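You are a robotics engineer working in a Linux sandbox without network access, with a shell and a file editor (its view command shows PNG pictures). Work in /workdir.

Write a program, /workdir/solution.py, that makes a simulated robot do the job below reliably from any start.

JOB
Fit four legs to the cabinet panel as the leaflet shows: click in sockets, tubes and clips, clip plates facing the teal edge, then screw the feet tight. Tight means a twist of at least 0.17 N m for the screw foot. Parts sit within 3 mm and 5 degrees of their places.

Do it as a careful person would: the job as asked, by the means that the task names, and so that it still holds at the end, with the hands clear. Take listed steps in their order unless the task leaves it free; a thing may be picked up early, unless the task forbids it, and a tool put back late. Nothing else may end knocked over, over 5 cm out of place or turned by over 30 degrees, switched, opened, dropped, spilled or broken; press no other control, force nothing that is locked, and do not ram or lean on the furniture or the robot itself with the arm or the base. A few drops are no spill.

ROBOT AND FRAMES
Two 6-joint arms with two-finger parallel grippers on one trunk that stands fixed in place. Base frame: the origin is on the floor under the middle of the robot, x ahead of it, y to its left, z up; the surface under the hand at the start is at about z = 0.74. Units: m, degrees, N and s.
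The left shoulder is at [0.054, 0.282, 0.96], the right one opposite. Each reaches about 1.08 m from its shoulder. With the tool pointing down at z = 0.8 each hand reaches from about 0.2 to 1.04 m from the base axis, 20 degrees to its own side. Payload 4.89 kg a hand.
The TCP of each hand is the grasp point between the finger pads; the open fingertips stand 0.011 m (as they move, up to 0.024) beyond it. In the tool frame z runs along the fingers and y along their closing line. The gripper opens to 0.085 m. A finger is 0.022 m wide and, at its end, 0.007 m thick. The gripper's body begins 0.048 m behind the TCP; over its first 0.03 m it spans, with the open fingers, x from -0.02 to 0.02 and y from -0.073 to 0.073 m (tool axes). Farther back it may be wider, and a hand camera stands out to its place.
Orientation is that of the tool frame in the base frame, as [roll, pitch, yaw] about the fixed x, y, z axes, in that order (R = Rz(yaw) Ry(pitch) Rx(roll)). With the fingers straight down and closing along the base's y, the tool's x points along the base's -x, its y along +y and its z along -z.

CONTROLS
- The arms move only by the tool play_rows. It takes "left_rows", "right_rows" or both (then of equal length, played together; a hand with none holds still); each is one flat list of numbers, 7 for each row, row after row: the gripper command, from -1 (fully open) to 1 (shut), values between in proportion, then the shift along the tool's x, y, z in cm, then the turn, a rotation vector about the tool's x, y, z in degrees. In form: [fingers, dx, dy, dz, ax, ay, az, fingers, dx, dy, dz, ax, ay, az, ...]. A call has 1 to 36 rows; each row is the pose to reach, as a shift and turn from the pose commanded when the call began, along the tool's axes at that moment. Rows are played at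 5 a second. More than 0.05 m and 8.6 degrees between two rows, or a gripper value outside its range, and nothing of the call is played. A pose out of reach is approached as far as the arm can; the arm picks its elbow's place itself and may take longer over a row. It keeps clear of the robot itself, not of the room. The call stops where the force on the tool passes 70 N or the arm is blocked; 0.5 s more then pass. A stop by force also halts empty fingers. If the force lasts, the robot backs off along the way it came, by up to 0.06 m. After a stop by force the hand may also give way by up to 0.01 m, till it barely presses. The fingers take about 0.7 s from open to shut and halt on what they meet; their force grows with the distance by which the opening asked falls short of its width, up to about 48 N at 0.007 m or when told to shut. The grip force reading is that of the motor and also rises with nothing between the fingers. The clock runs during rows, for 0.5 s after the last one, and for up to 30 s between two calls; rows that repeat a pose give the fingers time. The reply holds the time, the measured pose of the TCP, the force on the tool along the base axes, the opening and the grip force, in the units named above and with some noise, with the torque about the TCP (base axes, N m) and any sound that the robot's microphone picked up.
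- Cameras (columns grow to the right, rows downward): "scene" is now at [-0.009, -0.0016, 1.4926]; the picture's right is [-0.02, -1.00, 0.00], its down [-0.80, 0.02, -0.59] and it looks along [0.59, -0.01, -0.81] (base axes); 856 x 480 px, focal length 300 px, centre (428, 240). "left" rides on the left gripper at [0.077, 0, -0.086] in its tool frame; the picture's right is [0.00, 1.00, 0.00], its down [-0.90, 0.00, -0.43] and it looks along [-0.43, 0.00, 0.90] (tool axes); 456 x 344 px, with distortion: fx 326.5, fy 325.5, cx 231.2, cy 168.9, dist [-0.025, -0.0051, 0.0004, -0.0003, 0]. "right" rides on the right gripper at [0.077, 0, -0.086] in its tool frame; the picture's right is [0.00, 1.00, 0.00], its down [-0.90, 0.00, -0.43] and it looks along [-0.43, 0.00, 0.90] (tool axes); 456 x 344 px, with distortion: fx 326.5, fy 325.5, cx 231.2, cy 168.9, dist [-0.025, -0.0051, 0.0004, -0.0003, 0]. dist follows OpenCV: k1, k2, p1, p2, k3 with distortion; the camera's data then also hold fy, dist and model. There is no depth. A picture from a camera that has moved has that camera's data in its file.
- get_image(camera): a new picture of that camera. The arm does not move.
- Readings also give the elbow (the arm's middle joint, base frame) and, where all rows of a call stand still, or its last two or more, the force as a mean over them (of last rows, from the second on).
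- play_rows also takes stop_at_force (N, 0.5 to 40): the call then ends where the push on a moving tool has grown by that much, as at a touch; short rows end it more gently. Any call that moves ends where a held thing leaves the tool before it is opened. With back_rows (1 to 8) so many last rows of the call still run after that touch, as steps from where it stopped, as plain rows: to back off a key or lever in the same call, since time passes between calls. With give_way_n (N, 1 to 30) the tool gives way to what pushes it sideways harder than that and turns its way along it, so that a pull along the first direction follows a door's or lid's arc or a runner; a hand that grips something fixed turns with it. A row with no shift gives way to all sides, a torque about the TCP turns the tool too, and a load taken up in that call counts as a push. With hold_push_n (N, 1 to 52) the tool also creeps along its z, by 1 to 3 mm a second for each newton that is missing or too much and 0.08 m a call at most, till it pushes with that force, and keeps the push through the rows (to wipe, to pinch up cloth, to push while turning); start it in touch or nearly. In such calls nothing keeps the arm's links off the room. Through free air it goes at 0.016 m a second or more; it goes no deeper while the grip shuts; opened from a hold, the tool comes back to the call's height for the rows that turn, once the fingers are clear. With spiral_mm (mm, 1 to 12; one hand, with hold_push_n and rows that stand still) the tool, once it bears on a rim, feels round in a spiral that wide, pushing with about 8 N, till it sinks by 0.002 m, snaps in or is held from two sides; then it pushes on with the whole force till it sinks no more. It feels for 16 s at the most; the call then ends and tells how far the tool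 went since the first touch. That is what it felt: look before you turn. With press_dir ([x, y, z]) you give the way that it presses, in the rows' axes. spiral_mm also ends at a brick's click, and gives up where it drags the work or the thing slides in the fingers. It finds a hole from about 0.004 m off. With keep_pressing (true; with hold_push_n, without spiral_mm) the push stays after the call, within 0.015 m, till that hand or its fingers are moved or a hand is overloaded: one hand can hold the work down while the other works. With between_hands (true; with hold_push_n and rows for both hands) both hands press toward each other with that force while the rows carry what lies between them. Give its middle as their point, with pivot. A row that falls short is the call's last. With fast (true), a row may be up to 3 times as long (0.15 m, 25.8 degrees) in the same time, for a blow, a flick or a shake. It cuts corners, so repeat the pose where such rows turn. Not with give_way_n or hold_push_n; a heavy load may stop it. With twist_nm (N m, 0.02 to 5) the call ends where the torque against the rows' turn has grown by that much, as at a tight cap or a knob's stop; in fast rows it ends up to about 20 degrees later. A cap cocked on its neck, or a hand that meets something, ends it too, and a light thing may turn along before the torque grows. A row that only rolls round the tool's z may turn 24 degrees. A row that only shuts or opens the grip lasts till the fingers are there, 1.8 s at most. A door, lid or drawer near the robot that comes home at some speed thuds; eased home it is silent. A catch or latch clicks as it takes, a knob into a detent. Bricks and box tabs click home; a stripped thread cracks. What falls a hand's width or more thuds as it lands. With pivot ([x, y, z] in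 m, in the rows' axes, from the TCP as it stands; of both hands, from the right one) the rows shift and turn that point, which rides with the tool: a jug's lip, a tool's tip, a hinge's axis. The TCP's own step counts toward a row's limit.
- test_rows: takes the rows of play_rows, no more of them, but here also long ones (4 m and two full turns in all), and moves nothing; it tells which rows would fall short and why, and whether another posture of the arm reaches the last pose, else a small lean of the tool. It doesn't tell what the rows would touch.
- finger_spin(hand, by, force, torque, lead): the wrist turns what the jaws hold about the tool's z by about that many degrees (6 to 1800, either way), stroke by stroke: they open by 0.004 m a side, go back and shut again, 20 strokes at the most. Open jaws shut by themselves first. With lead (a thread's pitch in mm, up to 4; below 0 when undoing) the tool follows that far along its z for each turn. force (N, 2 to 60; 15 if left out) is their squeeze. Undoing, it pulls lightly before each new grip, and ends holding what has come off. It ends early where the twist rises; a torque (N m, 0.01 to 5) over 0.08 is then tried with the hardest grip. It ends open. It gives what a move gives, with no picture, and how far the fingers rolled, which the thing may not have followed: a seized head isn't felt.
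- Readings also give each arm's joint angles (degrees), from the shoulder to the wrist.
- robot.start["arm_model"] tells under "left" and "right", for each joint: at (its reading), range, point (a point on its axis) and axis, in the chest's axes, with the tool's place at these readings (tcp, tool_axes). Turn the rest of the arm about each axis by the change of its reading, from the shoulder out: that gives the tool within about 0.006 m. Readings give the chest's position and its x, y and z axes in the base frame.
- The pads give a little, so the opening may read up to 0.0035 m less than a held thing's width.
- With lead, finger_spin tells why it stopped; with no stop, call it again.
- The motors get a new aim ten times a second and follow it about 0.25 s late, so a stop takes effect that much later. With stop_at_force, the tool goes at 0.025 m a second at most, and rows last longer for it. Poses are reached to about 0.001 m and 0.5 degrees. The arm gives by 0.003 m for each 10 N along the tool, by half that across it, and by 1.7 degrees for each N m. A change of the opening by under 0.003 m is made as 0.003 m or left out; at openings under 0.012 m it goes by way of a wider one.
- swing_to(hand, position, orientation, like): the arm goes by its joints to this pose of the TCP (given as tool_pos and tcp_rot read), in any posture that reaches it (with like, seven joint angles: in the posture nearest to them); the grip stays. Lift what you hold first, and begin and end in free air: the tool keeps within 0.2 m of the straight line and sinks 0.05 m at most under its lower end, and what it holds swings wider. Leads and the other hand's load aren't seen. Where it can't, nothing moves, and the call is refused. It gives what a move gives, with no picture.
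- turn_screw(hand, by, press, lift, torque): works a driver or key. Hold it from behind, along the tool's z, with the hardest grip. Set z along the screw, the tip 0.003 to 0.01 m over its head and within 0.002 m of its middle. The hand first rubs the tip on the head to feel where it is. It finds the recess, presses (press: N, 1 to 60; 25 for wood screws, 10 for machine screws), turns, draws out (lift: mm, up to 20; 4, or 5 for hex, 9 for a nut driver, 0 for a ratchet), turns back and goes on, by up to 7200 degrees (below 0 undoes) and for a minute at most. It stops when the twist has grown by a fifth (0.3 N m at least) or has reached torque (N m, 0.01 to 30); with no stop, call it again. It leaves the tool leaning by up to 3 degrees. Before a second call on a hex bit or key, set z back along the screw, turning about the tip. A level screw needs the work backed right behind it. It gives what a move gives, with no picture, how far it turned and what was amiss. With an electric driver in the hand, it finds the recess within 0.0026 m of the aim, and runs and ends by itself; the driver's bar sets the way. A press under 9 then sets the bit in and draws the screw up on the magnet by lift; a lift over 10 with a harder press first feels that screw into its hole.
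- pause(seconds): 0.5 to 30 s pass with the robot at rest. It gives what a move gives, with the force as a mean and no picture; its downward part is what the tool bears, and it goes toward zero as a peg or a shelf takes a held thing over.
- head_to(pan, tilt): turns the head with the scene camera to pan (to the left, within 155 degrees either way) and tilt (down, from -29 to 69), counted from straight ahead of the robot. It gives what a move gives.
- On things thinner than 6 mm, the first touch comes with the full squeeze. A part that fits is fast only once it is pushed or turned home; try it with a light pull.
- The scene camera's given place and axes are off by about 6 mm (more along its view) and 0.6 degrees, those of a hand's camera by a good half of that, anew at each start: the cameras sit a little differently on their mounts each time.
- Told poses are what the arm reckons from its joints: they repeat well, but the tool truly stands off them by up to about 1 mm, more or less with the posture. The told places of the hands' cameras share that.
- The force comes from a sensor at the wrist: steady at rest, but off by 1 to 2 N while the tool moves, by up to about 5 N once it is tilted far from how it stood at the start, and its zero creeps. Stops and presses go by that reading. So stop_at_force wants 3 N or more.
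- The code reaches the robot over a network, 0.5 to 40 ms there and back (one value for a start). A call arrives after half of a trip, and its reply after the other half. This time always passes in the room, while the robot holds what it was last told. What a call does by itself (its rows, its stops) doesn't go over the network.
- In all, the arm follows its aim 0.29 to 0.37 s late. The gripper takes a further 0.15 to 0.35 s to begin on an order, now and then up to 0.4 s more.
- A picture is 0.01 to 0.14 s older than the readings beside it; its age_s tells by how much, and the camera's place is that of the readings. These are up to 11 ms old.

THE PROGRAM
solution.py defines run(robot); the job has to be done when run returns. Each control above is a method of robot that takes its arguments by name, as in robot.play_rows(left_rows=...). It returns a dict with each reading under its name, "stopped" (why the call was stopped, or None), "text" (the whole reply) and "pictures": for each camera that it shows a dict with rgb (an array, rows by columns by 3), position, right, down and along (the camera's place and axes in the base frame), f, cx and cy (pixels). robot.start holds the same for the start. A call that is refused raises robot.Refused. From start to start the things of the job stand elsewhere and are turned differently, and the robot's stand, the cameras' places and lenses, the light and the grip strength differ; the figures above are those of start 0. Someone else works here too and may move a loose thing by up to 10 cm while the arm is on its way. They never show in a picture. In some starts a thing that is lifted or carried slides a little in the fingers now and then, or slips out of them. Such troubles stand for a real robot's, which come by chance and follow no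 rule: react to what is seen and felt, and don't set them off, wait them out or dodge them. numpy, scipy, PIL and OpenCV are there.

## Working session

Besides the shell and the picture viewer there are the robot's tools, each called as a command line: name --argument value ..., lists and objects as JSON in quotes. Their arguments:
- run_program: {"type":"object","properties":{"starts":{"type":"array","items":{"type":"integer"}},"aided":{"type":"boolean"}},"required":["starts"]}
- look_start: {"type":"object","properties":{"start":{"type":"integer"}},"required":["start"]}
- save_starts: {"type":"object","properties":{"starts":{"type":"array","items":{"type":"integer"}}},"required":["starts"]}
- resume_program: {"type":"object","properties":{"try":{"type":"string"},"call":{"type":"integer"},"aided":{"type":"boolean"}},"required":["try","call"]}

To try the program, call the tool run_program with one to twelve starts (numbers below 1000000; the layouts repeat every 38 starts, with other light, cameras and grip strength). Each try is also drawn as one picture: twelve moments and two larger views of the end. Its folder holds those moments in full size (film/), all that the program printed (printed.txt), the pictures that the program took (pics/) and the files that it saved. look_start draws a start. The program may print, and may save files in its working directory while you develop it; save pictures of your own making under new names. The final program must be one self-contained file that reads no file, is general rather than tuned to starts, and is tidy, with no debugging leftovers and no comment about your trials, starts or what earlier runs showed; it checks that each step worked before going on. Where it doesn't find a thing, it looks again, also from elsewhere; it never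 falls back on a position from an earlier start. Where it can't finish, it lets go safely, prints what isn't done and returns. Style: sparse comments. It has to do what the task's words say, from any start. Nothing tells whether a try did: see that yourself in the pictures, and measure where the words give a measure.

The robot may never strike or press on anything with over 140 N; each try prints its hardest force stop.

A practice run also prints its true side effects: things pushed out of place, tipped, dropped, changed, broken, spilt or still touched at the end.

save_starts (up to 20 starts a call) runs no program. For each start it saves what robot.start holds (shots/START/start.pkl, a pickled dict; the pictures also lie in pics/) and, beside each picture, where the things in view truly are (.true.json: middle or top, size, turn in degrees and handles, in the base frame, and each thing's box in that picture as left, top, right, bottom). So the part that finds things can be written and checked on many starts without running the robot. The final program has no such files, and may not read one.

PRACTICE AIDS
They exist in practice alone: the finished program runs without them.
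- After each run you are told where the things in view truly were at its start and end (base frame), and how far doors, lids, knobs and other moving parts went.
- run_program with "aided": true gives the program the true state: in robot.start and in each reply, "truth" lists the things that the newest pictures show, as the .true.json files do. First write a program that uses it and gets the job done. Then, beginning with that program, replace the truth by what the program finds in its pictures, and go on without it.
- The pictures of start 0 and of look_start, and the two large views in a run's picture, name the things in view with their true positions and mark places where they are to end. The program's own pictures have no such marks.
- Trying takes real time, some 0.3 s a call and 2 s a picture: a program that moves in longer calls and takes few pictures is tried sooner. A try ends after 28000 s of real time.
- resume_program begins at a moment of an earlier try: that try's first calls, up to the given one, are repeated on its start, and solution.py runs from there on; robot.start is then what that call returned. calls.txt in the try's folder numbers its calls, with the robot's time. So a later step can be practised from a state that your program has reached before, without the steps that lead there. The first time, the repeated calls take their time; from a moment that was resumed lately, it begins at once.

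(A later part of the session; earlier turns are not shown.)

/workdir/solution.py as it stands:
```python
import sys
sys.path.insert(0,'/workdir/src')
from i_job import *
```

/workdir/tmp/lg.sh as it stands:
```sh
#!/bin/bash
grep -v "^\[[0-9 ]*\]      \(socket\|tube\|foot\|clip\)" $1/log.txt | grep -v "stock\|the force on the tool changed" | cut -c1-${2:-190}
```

```bash
cd /workdir; ls runs | tail -8; tmp/lg.sh runs/021_start0 170 | sed -n 1,260p
```

```text
018_start0
018_start6
019_start0
019_start6
020_start13
020_start6
021_start0
021_start6
[14 18] fix left [ 1.785  0.584 -5.43  -0.254  0.045  0.196] 4 (array([ 0.553, -0.005,  0.758]), np.float64(90.35161117538286))
[40 58] fix right [ 2.552  0.21  -0.661 -0.078  0.103  0.135] 4 (array([ 0.552, -0.005,  0.758]), np.float64(90.56320272446348))
[52 67] STEP socket 0
[62 96] pick left socket [442. 360. 773.] tilt 0 score 0.20 | socket err [ 0.5  0.6 -0.4] tilt 0 cost 0.036 lean 0.0 w 0.054 tilt 0.005
[63 96]    fresh socket [442. 360. 773.] tilt 0 score 0.20 | socket err [ 0.5  0.6 -0.4] tilt 0 there 0.163
[66 102]    gap 0.041 [-0.5  0.7  0.6]
[71 107]    held left 1 socket [508. 128. 807.] tilt 0 score 0.74 | socket err [ 0.6  0.6 -0.5] tilt 0  shift [-0.3 -0.  -0. ] turn [-0.1  0.2  0. ] true shift [ 0.6 -0. 
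[71 107] aim left 0 (array([0.63 , 0.293]), 0.0)
[72 109]    call stopped in row 3 (left hand): the held thing left the tool; the commanded pose is now the measured one []
[73 111] TROUBLE the socket slipped out of the left hand
[82 125] pick left socket [392. 207. 771.] tilt 0 score 0.19 | socket err [ 0.9  0.5 -0.2] tilt 0 cost 0.044 lean 0.0 w 0.054 tilt 0.002
[83 125]    fresh socket [392. 207. 771.] tilt 0 score 0.19 | socket err [ 0.9  0.6 -0.1] tilt 0 there 0.124
[86 131]    gap 0.04 [0.2 0.3 0.1]
[88 134] TROUBLE the socket can't be handed over
[104 163] pick right socket [ 360. -361.  759.] tilt 1 score 0.18 | socket err [ 0.2  0.  -0.2] tilt 0 cost 0.27 lean 0.0 w 0.054 tilt 0.865
[105 163]    fresh socket [ 360. -361.  759.] tilt 1 score 0.19 | socket err [ 0.2 -0.1  0. ] tilt 0 there 0.133
[108 169]    gap 0.041 [-0.3  0.2  0.4]
[110 172] TROUBLE the socket can't be handed over
[126 199] pick left socket [479. 100. 774.] tilt 0 score 0.19 | socket err [ 0.4 -0.1 -1. ] tilt 1 cost 0.042 lean 0.0 w 0.054 tilt 0.005
[127 199]    fresh socket [479. 100. 774.] tilt 1 score 0.18 | socket err [ 0.5  0.1 -1.1] tilt 1 there 0.131
[130 205]    gap 0.04 [0.4 0.2 0.5]
[135 209]    held left 1 socket [508. 128. 807.] tilt 0 score 0.75 | socket err [ 1.5  0.4 -0.6] tilt 1  shift [-0.4  0.  -0.3] turn [0.  0.2 0. ] true shift [ 1.   0.8 -
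[135 209] aim left 0 (array([0.677, 0.328]), 0.0)
[138 214]    touch [-0.045 -0.29  -3.715] [ 1.6 -0.5 -1.8]
[139 217]    call  ['heard: snap']
[139 217]    push 24 [ 0.688 -0.109  0.585] [-4.7  3.  18.8] True
[144 222] legs [0, 1, 2, 3] [0.093 0.113 0.089 0.121] [ 0.445 -0.298  0.   ] -0.223 [0.11, 0.0, 0.0, 0.0]
[144 222]    seen ('socket [480. 100. 765.] tilt 0 score 0.11 | socket err [ 0.7 -0.3 -1. ] tilt 1', 0.0)
[144 222] STEP socket 1
[152 233] pick left socket [732. 475. 759.] tilt 0 score 0.17 | socket err [ 0.2  0.3 -0.3] tilt 0 cost 0.048 lean 0.0 w 0.054 tilt 0.003
[153 233]    fresh socket [732. 475. 759.] tilt 0 score 0.19 | socket err [ 0.3  0.2 -0.1] tilt 0 there 0.137
[156 239]    gap 0.04 [-0.3  0.3  0.4]
[161 247]    held left 1 socket [514. -89. 805.] tilt 0 score 0.75 | socket err [ 1.5  1.  -0.2] tilt 0  shift [-0.5  0.   0.1] turn [0.1 0.3 0. ] true shift [ 1.2 -0.1 -
[161 247] aim left 1 (array([0.441, 0.424]), 0.0)
[164 252]    touch [ 0.517 -0.765 -3.576] [0.8 0.5 0.2]
[165 255]    push 24 [ 0.618 -0.353  4.224] [-4.7  5.6 24.1] False
[166 258]    call  ['heard: snap']
[166 258]    push 38 [ 0.693 -0.21  -1.175] [-4.9  8.5 37.5] True
[171 263]       sight 1 socket [ 481. -110.  765.] tilt 0 score 0.03 | socket err [ 0.3 -0.2 -0. ] tilt 0
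[171 263] legs [0, 1, 2, 3] [0.18  0.13  0.094 0.053] [0.174 0.126 0.   ] 0.034 [0.11, 0.03, 0.0, 0.0]
[171 263]       sight 1 socket [ 481. -110.  765.] tilt 0 score 0.03 | socket err [ 0.3 -0.2 -0. ] tilt 0
[171 263]    seen ('socket [ 481. -110.  765.] tilt 0 score 0.03 | socket err [ 0.3 -0.2 -0. ] tilt 0', 0.0)
[171 263] STEP socket 2
[181 280] pick right socket [ 446. -360.  773.] tilt 1 score 0.19 | socket err [ 0.1 -0.4 -0.4] tilt 0 cost 0.038 lean 0.0 w 0.054 tilt 0.852
[182 280]    fresh socket [ 446. -360.  773.] tilt 1 score 0.20 | socket err [ 0.1 -0.5 -0.4] tilt 0 there 0.145
[185 286]    gap 0.041 [0.2 0.2 0.3]
[190 292]    held right 1 socket [ 662. -129.  806.] tilt 0 score 0.75 | socket err [ 0.8 -0.5 -0.9] tilt 1  shift [-0.5  0.  -0.2] turn [-0.1  0.1  0. ] true shift [ 0.5
[190 292] aim right 2 (array([0.056, 0.529]), 0.0)
[193 297]    touch [ 0.023  0.128 -3.166] [-0.4 -0.5  0.1]
[194 299]    nudge [ 0.423 -0.372 -6.966] [-3.4 -2.2 13.7]
[195 302]    push 24 [ 0.277 -0.4    4.037] [-4.  -2.9 24.9] False
[196 305]    call  ['heard: snap']
[196 305]    push 38 [ 0.793 -0.656 -3.962] [-6.2 -4.  35.4] True
[201 311] legs [0, 1, 2, 3] [0.118 0.121 0.233 0.155] [-0.672  0.248  0.   ] 0.223 [0.15, 0.12, 0.17, 0.0]
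[201 311]    seen ('socket [ 626. -109.  765.] tilt 0 score 0.17 | socket err [ 0.  0. -0.] tilt 0', 0.0)
[201 311] STEP socket 3
[209 320] pick right socket [ 732. -484.  758.] tilt 1 score 0.14 | socket err [ 0.3  0.1 -0.7] tilt 0 cost 0.048 lean 0.0 w 0.054 tilt 0.87
[210 320]    fresh socket [ 732. -484.  758.] tilt 0 score 0.13 | socket err [ 0.4  0.2 -0.7] tilt 0 there 0.062
[213 326]    gap 0.041 [-0.1  0.1  0.3]
[218 335]    held right 1 socket [652. 129. 806.] tilt 0 score 0.75 | socket err [ 0.1  0.5 -0.2] tilt 0  shift [-0.6  0.  -0.3] turn [-0.2  0.1  0. ] true shift [-0.2 -0
[218 335] aim right 3 (array([0.049, 0.208]), 0.0)
[221 339]    touch [ 0.586  0.81  -3.675] [0.1 0.4 0. ]
[222 342]    push 24 [0.806 0.739 3.827] [-2.6 -1.6 22.8] False
[223 345]    call  ['heard: snap']
[223 345]    push 38 [ 1.175  0.87  -3.673] [-7.1 -5.1 40.2] True
[228 351] legs [0, 1, 2, 3] [0.506 0.192 0.67  0.004] [ 0.439 -0.394  0.   ] -0.011 [0.11, 0.11, 0.14, 0.15]
[228 351]    seen ('socket [624. 101. 765.] tilt 0 score 0.15 | socket err [ 0.1 -0.2 -0. ] tilt 0', 0.0)
[228 351] STEP tube 0
[236 366] pick right tube [ 529. -292.  790.] tilt 0 score 0.14 | tube err [ 0.8  0.3 -0.5] tilt 0 cost 0.044 lean 0.0 w 0.044 tilt 0.002
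[237 366]    fresh tube [ 529. -292.  790.] tilt 0 score 0.11 | tube err [ 0.9  0.3 -0.5] tilt 0 there -0.038
[240 372]    gap 0.03 [-0.1 -0.1  0.6]
[245 378]    held right 1 tube [514. 120. 851.] tilt 0 score 0.77 | tube err [ 1.3  0.6 -0.8] tilt 1  shift [ 0.1  0.  -0.1] turn [-0.1  0.3  0. ] true shift [ 1.5  0.2 -
[245 378] aim right 0 (array([0.441, 0.689]), np.float64(0.18414471899176965))
[248 384]    touch [ -0.27    0.045 -19.904] [-0.3  0.4  0.4]
[249 387]    push 24 [0.795 0.71  0.699] [-2.1 -1.8 23.2] False
[250 390]    push 38 [1.567 1.091 0.3  ] [-4.5 -4.1 38.3] False
[260 402] legs [0, 1, 2, 3] [0.188 0.374 0.304 0.211] [-0.584  0.729  0.   ] -0.144 [0.17, 0.15, 0.16, 0.17]
[260 402]    seen ('tube [479. 100. 801.] tilt 0 score 0.17 | tube err [-1.3  0.4 -1. ] tilt 0', 0.0)
[260 402] STEP tube 1
[270 422] pick left tube [592. 200. 769.] tilt 90 score 0.18 | tube err [ 0.8  0.7 -0.6] tilt 90 cost 5.211 lean 90.0 w 0.044 tilt 0.352
[271 422]    fresh tube [592. 200. 770.] tilt 90 score 0.20 | tube err [ 0.8  0.8 -0.2] tilt 90 there 0.207
[274 427]    gap 0.03 [-0.1  0.6  0.8]
[279 432]    held left 1 tube [540.   1. 921.] tilt 45 score 0.71 | tube err [-0.1  0.5 -0.6] tilt 45  shift [-0.2 -0.   0.1] turn [-0.   0.1  0.2] true shift [ 0.6 -0.1 
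[279 432] handover [0.54  0.005 0.939] z [-0.001 -0.707 -0.707] [ 0.005  0.704 -0.71 ] lean 0.0
[283 438]    held left 2 tube [540.   1. 921.] tilt 45 score 0.77 | tube err [-0.   0.7 -0.6] tilt 45  shift [ 0.1 -0.  -0.1] turn [-0.   0.2 -0. ] true shift [ 1. -0. -0
[286 444]    gap 0.03 [ 0.3 -1.2 -0.1]
[293 454]    held right 1 tube [ 516. -131.  853.] tilt 0 score 0.70 | tube err [ 1.1 -0.6 -0.5] tilt 1  shift [-0.5  0.  -0.3] turn [-0.1  0.4 -0. ] true shift [ 0.8 -0.
[293 454] aim right 1 (array([ 0.941, -0.406]), np.float64(0.14841945204588558))
[296 460]    touch [  0.318  -0.357 -19.668] [ 0.5 -0.2  0.8]
[297 463]    call  ['heard: snap']
[297 463]    push 24 [ 0.681 -0.748 -0.269] [-5.3 -2.6 26. ] True
[302 468] legs [0, 1, 2, 3] [0.088 0.191 0.175 0.295] [-0.225 -0.059  0.   ] -0.04 [0.16, 0.07, 0.16, 0.17]
[302 468]    seen ('tube [ 480. -110.  801.] tilt 0 score 0.07 | tube err [-0.9  0.1  0. ] tilt 0', 0.0)
[302 468] STEP tube 2
[312 487] pick left tube [513. 327. 770.] tilt 90 score 0.12 | tube err [-0.5  0.9 -0.2] tilt 90 cost 2.902 lean 90.0 w 0.044 tilt 0.088
[313 487]    fresh tube [513. 327. 771.] tilt 90 score 0.15 | tube err [-0.2  0.5  1.1] tilt 90 there 0.164
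[316 493]    gap 0.029 [-0.2  0.3  0.8]
[321 498]    held left 1 tube [460.  -0. 920.] tilt 45 score 0.74 | tube err [1.2 0.5 0.9] tilt 45  shift [0.1 0.1 0.8] turn [-0.  -0.2  0.3] true shift [0.4 0.5 2.3]
[321 498] handover [0.482 0.018 0.915] z [-0.542 -0.454 -0.708] [ 0.543  0.45  -0.709] lean 0.0
[325 504]    held left 2 tube [460.  -1. 919.] tilt 45 score 0.84 | tube err [ 0.8  0.5 -0.1] tilt 45  shift [-0.2 -0.   1. ] turn [-0.  -0.2 -0. ] true shift [0.5 0.2 1.
[328 511]    gap 0.03 [-0.6  1.  -0.3]
[335 522]    held right 1 tube [ 645. -144.  851.] tilt 1 score 0.74 | tube err [ 0.7 -1.4 -0.8] tilt 0  shift [-0.5  0.  -0.6] turn [-0.1  0.5  0. ] true shift [ 1.1  0.
[335 522] aim right 2 (array([ 1.024, -0.212]), np.float64(0.13112738933267276))
[338 528]    touch [  0.668  -0.183 -20.645] [ 0.3 -2.7  0.6]
[339 530]    push 24 [ 0.96  -0.385 -0.045] [-4.6 -3.9 25.5] False
[340 534]    call  ['heard: snap']
[340 534]    push 38 [ 0.904 -0.922 -0.943] [-5.5 -7.  38.8] True
[345 540] legs [0, 1, 2, 3] [0.654 0.727 0.303 0.218] [ 0.13  -0.289  0.   ] 0.247 [0.09, 0.14, 0.13, 0.17]
[345 540]    seen ('tube [ 626. -108.  801.] tilt 0 score 0.13 | tube err [-0.4  0.6 -0. ] tilt 0', 0.0)
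[345 540] STEP tube 3
[353 552] pick right tube [ 493. -235.  771.] tilt 90 score 0.13 | tube err [ 0.2 -0.2  0.7] tilt 90 cost 3.759 lean 90.0 w 0.044 tilt 15.001
[354 552]    fresh tube [ 493. -235.  771.] tilt 90 score 0.12 | tube err [ 0.3 -0.2  0.6] tilt 90 there 0.028
[357 557]    gap 0.029 [ 0.2 -0.3  0.4]
[362 564]    held right 1 tube [540.   0. 921.] tilt 44 score 0.74 | tube err [0.5 0.2 0.6] tilt 44  shift [-0.2  0.1  0.1] turn [0.  0.2 0.2] true shift [-0.4 -0.4  0.6]
[362 564] handover [ 0.562 -0.018  0.915] z [-0.542  0.455 -0.707] [ 0.533 -0.453 -0.715] lean 0.0
[366 570]    held right 2 tube [540.  -0. 920.] tilt 44 score 0.84 | tube err [ 0.4 -0.   0.4] tilt 44  shift [ 0.  -0.1  0.1] turn [ 0.   0.2 -0.2] true shift [-0.  -0.3
[369 576]    gap 0.03 [0.2 0.3 2.1]
[376 586]    held left 1 tube [613.  62. 852.] tilt 0 score 0.74 | tube err [-0.   0.2 -0.2] tilt 0  shift [-0.7 -0.  -0.3] turn [-0.1  0.3 -0. ] true shift [-0.9  0.1 -0
[376 586] aim left 3 (array([1.326, 0.136]), np.float64(0.16059296060092831))
[379 592]    touch [  0.16   -0.119 -19.359] [-0.7  0.4  0.8]
[380 595]    call  ['heard: snap']
[380 595]    push 24 [-0.277 -0.585  0.139] [-5.5  2.3 23.1] True
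[385 602] legs [0, 1, 2, 3] [1.387 0.619 0.338 0.44 ] [0.923 0.846 0.   ] -0.286 [0.14, 0.12, 0.08, 0.16]
[385 602]    seen ('tube [625. 101. 801.] tilt 0 score 0.15 | tube err [ 0.9  0.4 -0. ] tilt 0', 0.0)
[385 602] STEP clip 0
[393 614] pick left clip [507. 397. 761.] tilt 2 score 0.13 | clip err [ 0.5 -0.7  0. ] tilt 0 cost 2.277 lean 0.0 w 0.053 tilt 1.649
[394 614]    fresh clip [507. 398. 761.] tilt 1 score 0.16 | clip err [ 0.4 -0.4 -0. ] tilt 0 there 0.125
[397 619]    gap 0.039 [-0.2  0.7  0.8]
[403 628]    held left 1 clip [439. 100. 878.] tilt 0 score 0.74 | clip err [0.  0.1 1.2] tilt 1  shift [-0.9  0.  -0.5] turn [ 0.1 -0.   0. ] true shift [-0.9  0.1  0.6]
[403 628] aim left 0 (array([-0.604, -1.157]), np.float64(0.1417763746204176))
[406 636]    touch [ -0.223  -0.02  -40.257] [-0.7  0.6  1.5]
[407 639]    push 20 [ 0.042 -0.075  1.346] [-4.5  2.6 18.5] False
[412 647]    press 30 [ 0.471 -0.639 -0.281] [-4.5  0.9 29.9] False
[413 650]    call  ['heard: snap, snap']
[413 650]    press 42 [-0.029 -0.139 -1.081] [-9.8  5.7 43.2] True
[419 657]       sight 0 tube [479. 101. 801.] tilt 0 score 0.01 | tube err [-1.   0.7 -0. ] tilt 0
[419 657] legs [0, 1, 2, 3] [1.626 0.405 0.513 0.906] [-0.534 -0.33   0.   ] 0.192 [0.05, 0.14, 0.15, 0.1]
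[422 659] legs [0, 1, 2, 3] [0.833 0.162 0.278 0.536] [ 0.56  -0.189  0.   ] -0.133 [0.05, 0.15, 0.17, 0.17]
[422 659]       sight 0 clip [480. 100. 806.] tilt 0 score -0.08 | tube err [-5.2  0.3  5. ] tilt 0
[422 659]       sight 0 clip [479. 101. 806.] tilt 0 score -0.02 | tube err [-6.2  0.7  5. ] tilt 0
[422 659]    seen ('clip [479. 101. 806.] tilt 0 score -0.02 | tube err [-6.2  0.7  5. ] tilt 0', 0.0)
[422 659] STEP clip 1
[432 678] pick right clip [ 526. -354.  760.] tilt 1 score 0.10 | clip err [ 0.5 -0.3 -0.9] tilt 0 cost 2.633 lean 0.0 w 0.053 tilt 1.107
[433 678]    fresh clip [ 526. -354.  760.] tilt 0 score 0.14 | clip err [ 0.6 -0.3 -1.1] tilt 0 there 0.116
[436 683]    gap 0.038 [-0.2  0.2  0.2]
[442 694]    held right 1 clip [ 441. -100.  879.] tilt 0 score 0.69 | clip err [-2.1 -0.   0.2] tilt 0  shift [-0.9 -0.  -0.8] turn [-0.1 -0.1  0.1] true shift [ 1.1 -0.
[442 694] aim right 1 (array([-0.66 , -0.429]), np.float64(0.15951142066788782))
[445 699]    touch [-0.091 -0.177 -1.722] [-0.5  0.2 -0.6]
[446 701]    nudge [ -0.391   0.223 -24.422] [-0.3  0.1 -0.2]
[447 704]    call  ['heard: snap']
[447 704]    push 20 [-0.59   0.566 -0.121] [-8.4  0.1 21.1] True
[452 709]       sight 0 tube [478. 101. 801.] tilt 0 score 0.01 | tube err [-2.   0.9 -0. ] tilt 0
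[452 709]       sight 0 tube [475. 100. 801.] tilt 0 score 0.02 | tube err [-4.6  0.2 -0. ] tilt 0
[452 709]       sight 1 tube [ 479. -111.  801.] tilt 0 score 0.02 | tube err [-2.5 -0.6 -0. ] tilt 0
[452 709]       sight 1 tube [ 478. -111.  801.] tilt 0 score 0.04 | tube err [-3.7 -1.2 -0. ] tilt 0
[452 709] legs [0, 1, 2, 3] [1.954 1.553 1.386 1.834] [-2.064 -0.445  0.   ] 0.231 [0.02, 0.04, 0.1, 0.15]
[455 712]       sight 0 tube [478.  99. 801.] tilt 0 score -0.04 | tube err [-1.9 -0.6 -0. ] tilt 0
[455 712]       sight 0 tube [477. 101. 801.] tilt 0 score 0.01 | tube err [-3.  1. -0.] tilt 0
[455 712] legs [0, 1, 2, 3] [1.702 1.212 0.358 1.045] [1.09  0.323 0.   ] 0.087 [0.01, 0.05, 0.18, 0.19]
[455 712]       sight 1 clip [ 481. -110.  806.] tilt 0 score -0.13 | tube err [-6.1 -0.3  5. ] tilt 0
[455 712]       sight 1 clip [ 481. -112.  806.] tilt 0 score -0.08 | tube err [-6.  -1.9  5. ] tilt 0
[455 712]    seen None
[455 712] STEP foot 0
[465 731] pick left foot [609. 385. 774.] tilt 0 score 0.20 | foot err [-0.3 -0.6 -0.5] tilt 0 cost 0.88 lean 0.0 w 0.065 tilt 0.001
[466 731]    fresh foot [609. 385. 775.] tilt 0 score 0.19 | foot err [-0.3 -0.7 -0.3] tilt 0 there 0.118
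[469 737]    gap 0.052 [-0.2  0.6  1. ]
[474 743]    held left 1 foot [438.  90. 891.] tilt 0 score 0.71 | foot err [-0.7 -0.2  0.5] tilt 1  shift [-0.3  0.  -0.2] turn [-0.1  0.1  0. ] true shift [0.5 0.  0.3]
[474 743] aim left 0 (array([ 1.431, -0.158]), np.float64(0.07955582862563648))
[477 748]    touch [ -0.408   0.199 -12.934] [-0.1 -0.1  0.8]
[478 751]    push 6 [-0.359  0.327  9.066] [-1.1  0.5  5.8] False
[483 756]       sight 0 foot [480. 101. 838.] tilt 0 score 0.01 | foot err [-0.3  1.  -9. ] tilt 0
[483 756]       sight 1 tube [ 481. -110.  801.] tilt 0 score -0.02 | tube err [-1.3 -0.3 -0. ] tilt 0
[483 756]       sight 1 tube [ 479. -109.  801.] tilt 0 score -0.01 | tube err [-3.1  1.   0. ] tilt 0
[483 756] legs [0, 1, 2, 3] [2.639 1.04  1.96  1.487] [-0.033  0.876  0.   ] -0.497 [0.08, -0.01, 0.15, 0.11]
[483 756]       sight 0 foot [480. 101. 838.] tilt 0 score 0.01 | foot err [-0.5  1.2 -9. ] tilt 0
[483 756]    seen ('foot [477. 103. 838.] tilt 0 score 0.08 | foot err [-3.3  2.7 -9. ] tilt 0', 0.0)
[493 775]    stroke 330.233 [-0.63 -0.04  0.02] [-3.   3.7  2.4] [ 0.001 -0.     0.006]
[502 790]    stroke 660.302 [-0.08  0.03  0.02] [ 0.1 -3.4  3.7] [ 0.002 -0.     0.005]
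[511 806]    stroke 990.232 [-0.08  0.    0.01] [0.  0.6 0.8] [ 0.002 -0.     0.001]
[518 817]    call stopped in row 6 (left hand): the torque grew by the amount asked; the commanded pose is now the measured one []
[518 817]    stroke 1068.235 [-0.12 -0.01 -0.21] [0.6 1.9 0.7] [ 0.002 -0.     0.001]
[519 818]      twist 0.22
[520 819]      twist 0.26
[521 820]      twist 0.29
[525 826]    proud -0.3
[529 830]       sight 1 tube [ 477. -109.  801.] tilt 0 score -0.06 | tube err [ 0.3  0.2 -0. ] tilt 0
[529 830]       sight 1 tube [ 475. -111.  801.] tilt 0 score -0.01 | tube err [-1.8 -2.  -0. ] tilt 0
[529 830]       sight 2 tube [ 624. -111.  801.] tilt 0 score 0.05 | tube err [ 1.5  1.1 -0. ] tilt 0
[529 830] legs [0, 1, 2, 3] [0.847 3.018 1.436 0.827] [-0.118 -1.881  0.   ] -1.345 [0.12, -0.01, 0.05, 0.14]
[529 830] legs (0, 1, 2) [1.177 2.753 1.638] [-0.34  -2.055  0.   ] -1.31 [0.12, -0.01, 0.05]
[532 833]       sight 1 tube [ 476. -109.  801.] tilt 0 score 0.02 | tube err [-0.9  0.4 -0. ] tilt 0
[532 833] legs [0, 1, 2, 3] [0.321 0.368 0.324 0.386] [-0.077  0.162  0.   ] -0.403 [0.1, 0.02, 0.18, 0.17]
[532 833] STEP foot 1
[540 841] pick left foot [625. 287. 775.] tilt 0 score 0.17 | foot err [ 0.1  0.5 -0. ] tilt 0 cost 0.748 lean 0.0 w 0.065 tilt 0.241
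[541 841]    fresh foot [625. 287. 775.] tilt 1 score 0.21 | foot err [-0.3  0.2  0.2] tilt 0 there 0.185
[544 847]    gap 0.051 [-0.4  0.3  0.8]
[549 853]    held left 1 foot [510. -88. 891.] tilt 0 score 0.78 | foot err [-0.   0.4  0.5] tilt 2  shift [-0.2 -0.  -0.4] turn [-0.1 -0.1  0. ] true shift [-0.  -0.3  0
[549 853] aim left 1 (array([0.674, 0.437]), np.float64(0.08080483115590142))
[552 858]    touch [ -0.178  -0.372 -12.271] [-0.5  1.   2. ]
[553 861]    push 6 [-0.154 -0.33   9.729] [-0.7 -1.4  5.5] False
[558 866]       sight 1 foot [ 477. -110.  838.] tilt 0 score -0.08 | foot err [ 0.6 -2.1 -9. ] tilt 0
[558 866]       sight 1 foot [ 477. -110.  838.] tilt 0 score -0.06 | foot err [ 0.6 -2.3 -9. ] tilt 0
[558 866] legs [0, 2, 3] [0.56  0.522 0.367] [ 0.201 -0.334  0.   ] 0.063 [0.12, 0.14, 0.15]
[561 869]       sight 1 foot [ 476. -110.  838.] tilt 0 score -0.17 | foot err [ 0.5 -2.  -9. ] tilt 0
[561 869]       sight 1 foot [ 474. -116.  838.] tilt 0 score -0.13 | foot err [-2.  -8.1 -9. ] tilt 0
[561 869] legs [0, 2, 3] [0.217 0.346 0.165] [-0.392  0.343  0.   ] -0.126 [0.06, 0.19, 0.16]
[561 869]       sight 1 foot [ 477. -110.  838.] tilt 0 score -0.17 | foot err [ 0.5 -1.9 -9. ] tilt 0
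[561 869]       sight 1 foot [ 475. -117.  838.] tilt 0 score -0.14 | foot err [-0.9 -8.6 -9. ] tilt 0
[561 869]    seen None
[561 869] TROUBLE the foot isn't seen in its place
[571 886] pick right foot [ 738. -360.  762.] tilt 179 score 0.14 | foot err [-0.9 -0.2  0.8] tilt 180 cost 5.038 lean 165.0 w 0.033 tilt 14.671
[572 886]    fresh foot [ 738. -360.  762.] tilt 179 score 0.14 | foot err [-0.9 -0.2  0.5] tilt 180 there 0.073
[575 891]    gap 0.019 [-0.7  0.4  0. ]
[580 900]    held right 1 foot [380.   1. 954.] tilt 66 score 0.74 | foot err [ 0.  -1.  -0.5] tilt 67  shift [-0.6  0.  -0.2] turn [-0.2  0.   0.1] true shift [-0.3  0.8
[580 900] handover [ 0.399 -0.02   0.95 ] z [-0.668  0.726  0.16 ] [ 0.706 -0.43  -0.563] lean 15.0
[584 906]    held right 2 foot [380.   1. 955.] tilt 66 score 0.74 | foot err [ 0.4 -1.4 -0.1] tilt 67  shift [ 0.3 -0.  -0.4] turn [ 0.   0.2 -0. ] true shift [0.1 0.6 0
[587 913]    gap 0.051 [0.3 0.1 2.4]
[594 924]    held left 1 foot [ 437. -119.  890.] tilt 0 score 0.78 | foot err [-0.8 -0.5 -0.9] tilt 1  shift [-0.8 -0.  -0.3] turn [0.  0.2 0. ] true shift [ 0.4 -0.3 -1
[594 924]       sight 1 tube [ 474. -109.  801.] tilt 0 score -0.24 | tube err [-2.2 -1.5  0. ] tilt 0
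[594 924]       sight 1 tube [ 474. -120.  801.] tilt 0 score -0.12 | tube err [ -1.8 -11.9   0. ] tilt 0
[594 924] aim left 1 None
[597 926]       sight 1 tube [ 475. -111.  801.] tilt 0 score -0.16 | tube err [-0.5 -2.7  0. ] tilt 0
[597 926]       sight 1 tube [ 464. -120.  801.] tilt 0 score -0.15 | clip err [ -6.8 -11.7  -5. ] tilt 0
[597 926] legs [0, 2, 3] [0.392 0.163 0.243] [-0.091  0.847  0.   ] 0.046 [0.11, 0.09, 0.16]
[600 929]       sight 1 tube [ 476. -107.  801.] tilt 0 score -0.10 | tube err [-0.2  0.7 -0. ] tilt 0
[600 929]       sight 1 tube [ 475. -108.  801.] tilt 0 score -0.09 | tube err [-0.8  0.  -0. ] tilt 0
[600 929] legs [0, 2, 3] [0.404 0.233 0.184] [0.062 0.024 0.   ] 0.024 [0.14, 0.14, 0.11]
[603 932]    held left 1 foot [ 436. -107.  890.] tilt 0 score 0.73 | foot err [-1.1 -0.2 -0.9] tilt 1  shift [-0.1 -0.   0.1] turn [ 0.  0. -0.] true shift [ 1.2 -0.2 -0
[603 932]       sight 1 tube [ 472. -108.  801.] tilt 0 score -0.24 | tube err [-3.6 -0.3  0. ] tilt 0
[603 932]       sight 1 tube [ 468. -117.  801.] tilt 0 score -0.13 | clip err [-2.7 -8.8 -5. ] tilt 0
[603 932] aim left 1 None
[606 935]       sight 1 tube [ 479. -104.  801.] tilt 0 score -0.27 | tube err [ 3.2  3.6 -0. ] tilt 0
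[606 935]       sight 1 tube [487. -94. 801.] tilt 0 score -0.13 | tube err [11.3 14.2 -0. ] tilt 0
[606 935] legs [0, 2, 3] [0.28  0.082 0.198] [ 0.059 -0.229  0.   ] 0.08 [0.1, 0.14, 0.1]
[609 938]       sight 1 tube [ 481. -109.  801.] tilt 0 score -0.22 | tube err [ 4.6 -0.5 -0. ] tilt 0
[609 938]       sight 1 tube [486. -94. 801.] tilt 0 score -0.15 | tube err [ 9.9 14.4 -0. ] tilt 0
[609 938] legs [0, 2, 3] [0.236 0.229 0.123] [ 0.256 -0.195  0.   ] -0.061 [0.19, 0.17, 0.2]
[612 941]    held left 1 foot [ 438. -118.  890.] tilt 0 score 0.79 | foot err [-1.2 -0.2 -0.9] tilt 1  shift [-0.1 -0.  -0. ] turn [ 0. -0.  0.] true shift [ 1.3  0.1 -0
[612 941]       sight 1 tube [ 473. -110.  801.] tilt 0 score -0.23 | tube err [-2.6 -2.2  0. ] tilt 0
[612 941]       sight 1 tube [ 474. -120.  801.] tilt 0 score -0.11 | tube err [ -2.  -11.5   0. ] tilt 0
[612 941] aim left 1 None
[615 943]       sight 1 tube [ 477. -110.  801.] tilt 0 score -0.15 | tube err [ 1.4 -2.3  0. ] tilt 0
[615 943]       sight 1 tube [ 464. -120.  801.] tilt 0 score -0.12 | clip err [ -7.  -12.3  -5. ] tilt 0
[615 943] legs [0, 2, 3] [0.279 0.112 0.208] [-0.051 -0.277  0.   ] -0.026 [0.1, 0.09, 0.16]
[618 946]       sight 1 tube [ 477. -106.  801.] tilt 0 score -0.14 | tube err [ 0.6  1.7 -0. ] tilt 0
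[618 946]       sight 1 tube [ 475. -108.  801.] tilt 0 score -0.09 | tube err [-1.  -0.4 -0. ] tilt 0
[618 946] legs [0, 2, 3] [0.327 0.394 0.348] [0.013 0.46  0.   ] 0.022 [0.14, 0.14, 0.12]
[618 946] TROUBLE the foot can't be brought to its place
[639 987] pick right foot [ 537. -460.  758.] tilt 59 score 0.05 | foot err [-0.6 -0.2  0.1] tilt 59 cost 2.526 lean 30.0 w 0.065 tilt 28.748
[640 987]    fresh foot [ 537. -460.  758.] tilt 59 score 0.04 | foot err [-0.5 -0.3  0.2] tilt 59 there 0.088
[643 993]    gap 0.051 [-0.8 -0.4  0.5]
[648 999]    held right 1 foot [ 512. -128.  891.] tilt 0 score 0.82 | foot err [-0.4 -0.2  1.4] tilt 1  shift [-0.7  0.1 -0.5] turn [-0.2 -0.2  0.1] true shift [-0.2  0.
[648 999]       sight 1 tube [ 476. -108.  801.] tilt 0 score -0.31 | tube err [-0.5  0.   0. ] tilt 0
[648 999]       sight 1 tube [ 469. -106.  801.] tilt 0 score -0.31 | clip err [-1.8  1.5 -5. ] tilt 0
[648 999] aim right 1 None
[651 1002]       sight 1 tube [ 474. -107.  801.] tilt 0 score -0.30 | tube err [-1.5  1.4  0. ] tilt 0
[651 1002]       sight 1 tube [ 472. -105.  801.] tilt 0 score -0.23 | tube err [-3.9  3.4  0. ] tilt 0
[651 1002] legs [0, 2, 3] [0.901 0.627 1.05 ] [-0.476 -0.723  0.   ] 0.41 [0.13, 0.16, 0.2]
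[654 1005]       sight 1 tube [ 476. -107.  801.] tilt 0 score -0.16 | tube err [-0.4  0.6 -0. ] tilt 0
[654 1005]       sight 1 tube [ 476. -107.  801.] tilt 0 score -0.16 | tube err [-0.4  0.6 -0. ] tilt 0
```

View /workdir/start0/pics/000_scene.png

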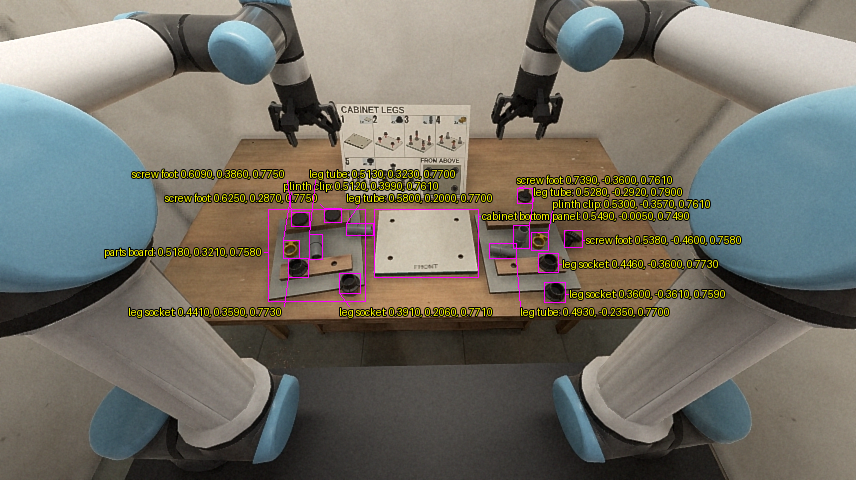

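```bash
cd /workdir; grep -n "^\[2[45][0-9] " runs/021_start0/log.txt | cut -c1-220; sed -n 248,262p runs/021_start0/calls.txt | cut -c1-250; ls runs/021_start0 | grep -v "held_\|stock_\|sight" | head -40
```

```text
119:[240 372]    gap 0.03 [-0.1 -0.1  0.6]
120:[245 378]    held right 1 tube [514. 120. 851.] tilt 0 score 0.77 | tube err [ 1.3  0.6 -0.8] tilt 1  shift [ 0.1  0.  -0.1] turn [-0.1  0.3  0. ] true shift [ 1.5  0.2 -1. ]
121:[245 378] aim right 0 (array([0.441, 0.689]), np.float64(0.18414471899176965))
122:[248 384]    call stopped in row 10 (right hand): the force on the tool changed by as much as was asked; the commanded pose now  []
123:[248 384]    touch [ -0.27    0.045 -19.904] [-0.3  0.4  0.4]
124:[249 387]    push 24 [0.795 0.71  0.699] [-2.1 -1.8 23.2] False
125:[250 390]    push 38 [1.567 1.091 0.3  ] [-4.5 -4.1 38.3] False
126:[254 396]    call stopped in row 3 (right hand): the force on the tool changed by as much as was asked; the commanded pose now l []
248 384.1 s play_rows
249 387.1 s play_rows
250 390.1 s play_rows
251 392.2 s play_rows
252 393.8 s play_rows
253 395.2 s play_rows
254 396.3 s play_rows
255 397.4 s play_rows
256 398.6 s play_rows
257 400.0 s play_rows
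258 400.1 s test_rows
259 402.1 s play_rows
260 402.2 s get_image
261 402.3 s test_rows
262 407.1 s play_rows
calls.txt
film
film.png
log.txt
pics
printed.txt
solution.py
step_0052.pkl
step_0144.pkl
step_0171.pkl
step_0201.pkl
step_0228.pkl
step_0260.pkl
step_0302.pkl
step_0345.pkl
step_0385.pkl
step_0422.pkl
step_0455.pkl
step_0532.pkl
```

```bash
cd /workdir; sed -n 124,130p runs/021_start0/log.txt | cut -c1-260; grep -n "^\[4\(0[7-9]\|1[0-3]\) " runs/021_start0/log.txt | cut -c1-220; cat runs/021_start0/printed.txt | head; ls -la --time-style=full-iso src/*.py runs/021_start0/solution.py runs/021_start0/step_0052.pkl; tmp/lg.sh runs/021_start6 150 | grep "press\|push\|touch" | head -50
```

```text
[249 387]    push 24 [0.795 0.71  0.699] [-2.1 -1.8 23.2] False
[250 390]    push 38 [1.567 1.091 0.3  ] [-4.5 -4.1 38.3] False
[254 396]    call stopped in row 3 (right hand): the force on the tool changed by as much as was asked; the commanded pose now l []
[260 402] legs [0, 1, 2, 3] [0.188 0.374 0.304 0.211] [-0.584  0.729  0.   ] -0.144 [0.17, 0.15, 0.16, 0.17]
[260 402]    seen ('tube [479. 100. 801.] tilt 0 score 0.17 | tube err [-1.3  0.4 -1. ] tilt 0', 0.0)
[260 402] STEP tube 1
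[268 413] stock [0.58  0.2   0.771] 3.7s
200:[407 639]    push 20 [ 0.042 -0.075  1.346] [-4.5  2.6 18.5] False
201:[411 644]    call stopped in row 3 (left hand): the force on the tool changed by as much as was asked; the commanded pose now li []
202:[412 647]    press 30 [ 0.471 -0.639 -0.281] [-4.5  0.9 29.9] False
203:[413 650]    call  ['heard: snap, snap']
204:[413 650]    press 42 [-0.029 -0.139 -1.081] [-9.8  5.7 43.2] True
Stopped: the foot can't be brought to its place.
Not done: foot of leg 2, foot of leg 3, foot of leg 4
Not confirmed: no click was heard from the tube of leg 1.
-rw-r--r-- 1 agent agent    65 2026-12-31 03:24:43.641003013 +0000 runs/021_start0/solution.py
-rw-r--r-- 1 agent agent  9510 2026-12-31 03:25:54.552471233 +0000 runs/021_start0/step_0052.pkl
-rw-r--r-- 1 agent agent  4533 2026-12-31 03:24:01.680428094 +0000 src/a_base.py
-rw-r--r-- 1 agent agent  5769 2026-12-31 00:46:07.173579399 +0000 src/a_old.py
-rw-r--r-- 1 agent agent  9380 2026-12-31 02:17:44.944202376 +0000 src/b_shapes.py
-rw-r--r-- 1 agent agent 11809 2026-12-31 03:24:01.682437354 +0000 src/c_vision.py
-rw-r--r-- 1 agent agent 13273 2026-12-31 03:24:01.683011774 +0000 src/d_parts.py
-rw-r--r-- 1 agent agent  4523 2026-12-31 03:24:29.517365505 +0000 src/dev.py
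-rw-r--r-- 1 agent agent  2880 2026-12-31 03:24:01.681309124 +0000 src/e_world.py
-rw-r--r-- 1 agent agent 11315 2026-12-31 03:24:01.681886614 +0000 src/f_arm.py
-rw-r--r-- 1 agent agent 12021 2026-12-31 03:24:01.685885924 +0000 src/g_cell.py
-rw-r--r-- 1 agent agent  8573 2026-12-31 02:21:02.598141245 +0000 src/h_grips.py
-rw-r--r-- 1 agent agent 17785 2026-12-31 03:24:29.538686444 +0000 src/i_job.py
[74 112]    touch [ 0.174  0.087 -5.371] [ 0.5 -0.7 -5.4]
[75 114]    push 24 [ 0.238  0.087 -0.072] [-5.4  3.2 23.6] True
[102 151]    touch [ 0.373 -0.238 -3.729] [ 1.1  1.2 -1.6]
[103 154]    push 24 [ 0.848 -0.172  3.577] [-2.3 -2.1 23.6] False
[104 157]    push 38 [ 0.962 -0.198 -3.725] [-4.3 -4.9 39.4] True
[129 188]    touch [ 0.281 -0.018 -5.146] [ 0.3  1.3 -2.8]
[130 191]    push 24 [ 0.823  0.214 -0.439] [-4.8 -2.1 23. ] True
[171 253]    touch [ 0.142  0.561 -3.634] [-0.2  0.8 -2.9]
[172 256]    push 24 [0.439 1.291 0.768] [-2.7 -1.6 20.5] True
[197 293]    touch [  0.052   0.399 -19.383] [-0.3  1.   0.4]
[198 296]    push 24 [0.699 1.176 1.321] [-2.2 -1.2 23.6] False
[199 299]    push 38 [ 0.971  1.157 -0.077] [-7.  -7.8 37.9] True
[240 363]    touch [  0.375   0.583 -19.965] [-0.3  0.8  0.8]
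[241 366]    push 24 [ 0.859  1.039 -0.366] [-2.2 -2.1 23.4] True
[280 420]    touch [  0.235   0.225 -19.78 ] [-0.1  1.   0.8]
[281 423]    push 24 [ 0.644 -0.179  0.819] [-2.3  2.7 23.6] False
[282 426]    push 38 [ 0.592 -0.126 -0.281] [-7.7  7.4 37.3] True
[321 486]    touch [ -0.292   0.385 -19.912] [0.  0.7 1.6]
[322 488]    push 24 [-0.825  0.513 -0.013] [-4.4 -3.9 23.1] True
[347 527]    touch [  0.227   0.245 -39.326] [-0.1  0.1  1. ]
[348 530]    push 20 [0.379 0.706 2.374] [-3.2 -3.8 19.6] False
[353 543]    press 30 [0.47  0.403 0.119] [-2.3 -2.1 30.4] False
[354 546]    press 42 [ 0.37   0.503 -0.781] [-6.7 -4.7 41.8] True
[387 600]    touch [ 0.521  0.446 -1.321] [ 0.6  1.3 -0.1]
[389 605]    push 20 [ 0.18  -0.005  1.574] [-1.8  2.2 19.7] False
[394 613]    press 30 [ 0.193 -0.421 -0.981] [-4.9  4.  29.9] True
[423 653]    touch [  0.243  -0.764 -12.281] [0.4 0.6 1.8]
[424 656]    push 6 [ 0.421 -0.901  9.721] [-1.7  2.   6. ] False
```

```bash
cd /workdir; ls runs/021_start0 | grep sight | tr '\n' ' '; cat tmp/grid.py; python - <<'E'
import cv2,numpy as np
ims=[cv2.imread('/workdir/runs/021_start0/'+f) for f in ('sight0_0455.jpg','sight1_0455.jpg')]
print([i.shape for i in ims])
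cv2.imwrite('/workdir/tmp/m.png',np.vstack(ims))
E
```

```text
sight0_0419.jpg sight0_0422.jpg sight0_0452.jpg sight0_0455.jpg sight0_0483.jpg sight0_0660.jpg sight0_0712.jpg sight0_0715.jpg sight0_0799.jpg sight0_0802.jpg sight0_0900.jpg sight1_0171.jpg sight1_0452.jpg sight1_0455.jpg sight1_0483.jpg sight1_0529.jpg sight1_0532.jpg sight1_0558.jpg sight1_0561.jpg sight1_0594.jpg sight1_0597.jpg sight1_0600.jpg sight1_0603.jpg sight1_0606.jpg sight1_0609.jpg sight1_0612.jpg sight1_0615.jpg sight1_0618.jpg sight1_0648.jpg sight1_0651.jpg sight1_0654.jpg sight1_0657.jpg sight1_0660.jpg sight1_0663.jpg sight1_0666.jpg sight1_0669.jpg sight1_0672.jpg sight1_0700.jpg sight1_0703.jpg sight1_0706.jpg sight1_0709.jpg sight1_0712.jpg sight1_0715.jpg sight1_0718.jpg sight1_0721.jpg sight1_0724.jpg sight1_0748.jpg sight1_0751.jpg sight1_0754.jpg sight1_0757.jpg sight1_0760.jpg sight1_0763.jpg sight1_0766.jpg sight1_0769.jpg sight1_0772.jpg sight1_0796.jpg sight1_0799.jpg sight1_0802.jpg sight1_0805.jpg sight1_0808.jpg sight1_0811.jpg sight1_0814.jpg sight1_0817.jpg sight1_0820.jpg sight1_0842.jpg sight1_0845.jpg sight1_0848.jpg sight1_0851.jpg sight1_0854.jpg sight1_0857.jpg sight1_0860.jpg sight1_0863.jpg sight1_0866.jpg sight1_0888.jpg sight1_0891.jpg sight1_0894.jpg sight1_0897.jpg sight1_0900.jpg sight1_0903.jpg sight1_0906.jpg sight1_0909.jpg sight1_0912.jpg sight1_0938.jpg sight1_0941.jpg sight1_0944.jpg sight1_0947.jpg sight1_0950.jpg sight1_0953.jpg sight1_0956.jpg sight1_0959.jpg sight1_0962.jpg sight1_1005.jpg sight1_1008.jpg sight1_1011.jpg sight1_1014.jpg sight1_1017.jpg sight1_1020.jpg sight1_1023.jpg sight1_1026.jpg sight1_1029.jpg sight1_1051.jpg sight1_1054.jpg sight1_1057.jpg sight1_1060.jpg sight1_1063.jpg sight1_1066.jpg sight1_1069.jpg sight1_1072.jpg sight1_1075.jpg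 sight1_1098.jpg sight1_1101.jpg sight1_1104.jpg sight1_1107.jpg sight1_1110.jpg sight1_1113.jpg sight1_1116.jpg sight1_1119.jpg sight1_1122.jpg sight1_1144.jpg sight1_1147.jpg sight1_1150.jpg sight1_1153.jpg sight1_1156.jpg sight1_1159.jpg sight1_1162.jpg sight1_1165.jpg sight1_1168.jpg sight2_0529.jpg sight2_0950.jpg sight2_0959.jpg sight2_1072.jpg sight3_0950.jpg sight3_0959.jpg sight3_1072.jpg import cv2,numpy as np,sys,glob
def grid(files,cols=3,sc=1.4,out='tmp/m.png'):
    ims=[]
    for f in files:
        im=cv2.imread(f) if isinstance(f,str) else f
        im=cv2.resize(im,None,fx=sc,fy=sc,interpolation=cv2.INTER_CUBIC)
        if isinstance(f,str): cv2.putText(im,f.split('/')[-1],(5,15),0,0.5,(0,255,255),1)
        ims.append(im)
    H=max(i.shape[0] for i in ims);W=max(i.shape[1] for i in ims)
    ims=[cv2.copyMakeBorder(i,0,H-i.shape[0],0,W-i.shape[1],0) for i in ims]
    while len(ims)%cols: ims.append(ims[0]*0)
    cv2.imwrite(out,np.vstack([np.hstack(ims[i:i+cols]) for i in range(0,len(ims),cols)]))
if __name__=='__main__':
    grid(sys.argv[3:],int(sys.argv[1]),float(sys.argv[2]))
[(688, 1824, 3), (688, 1824, 3)]
```

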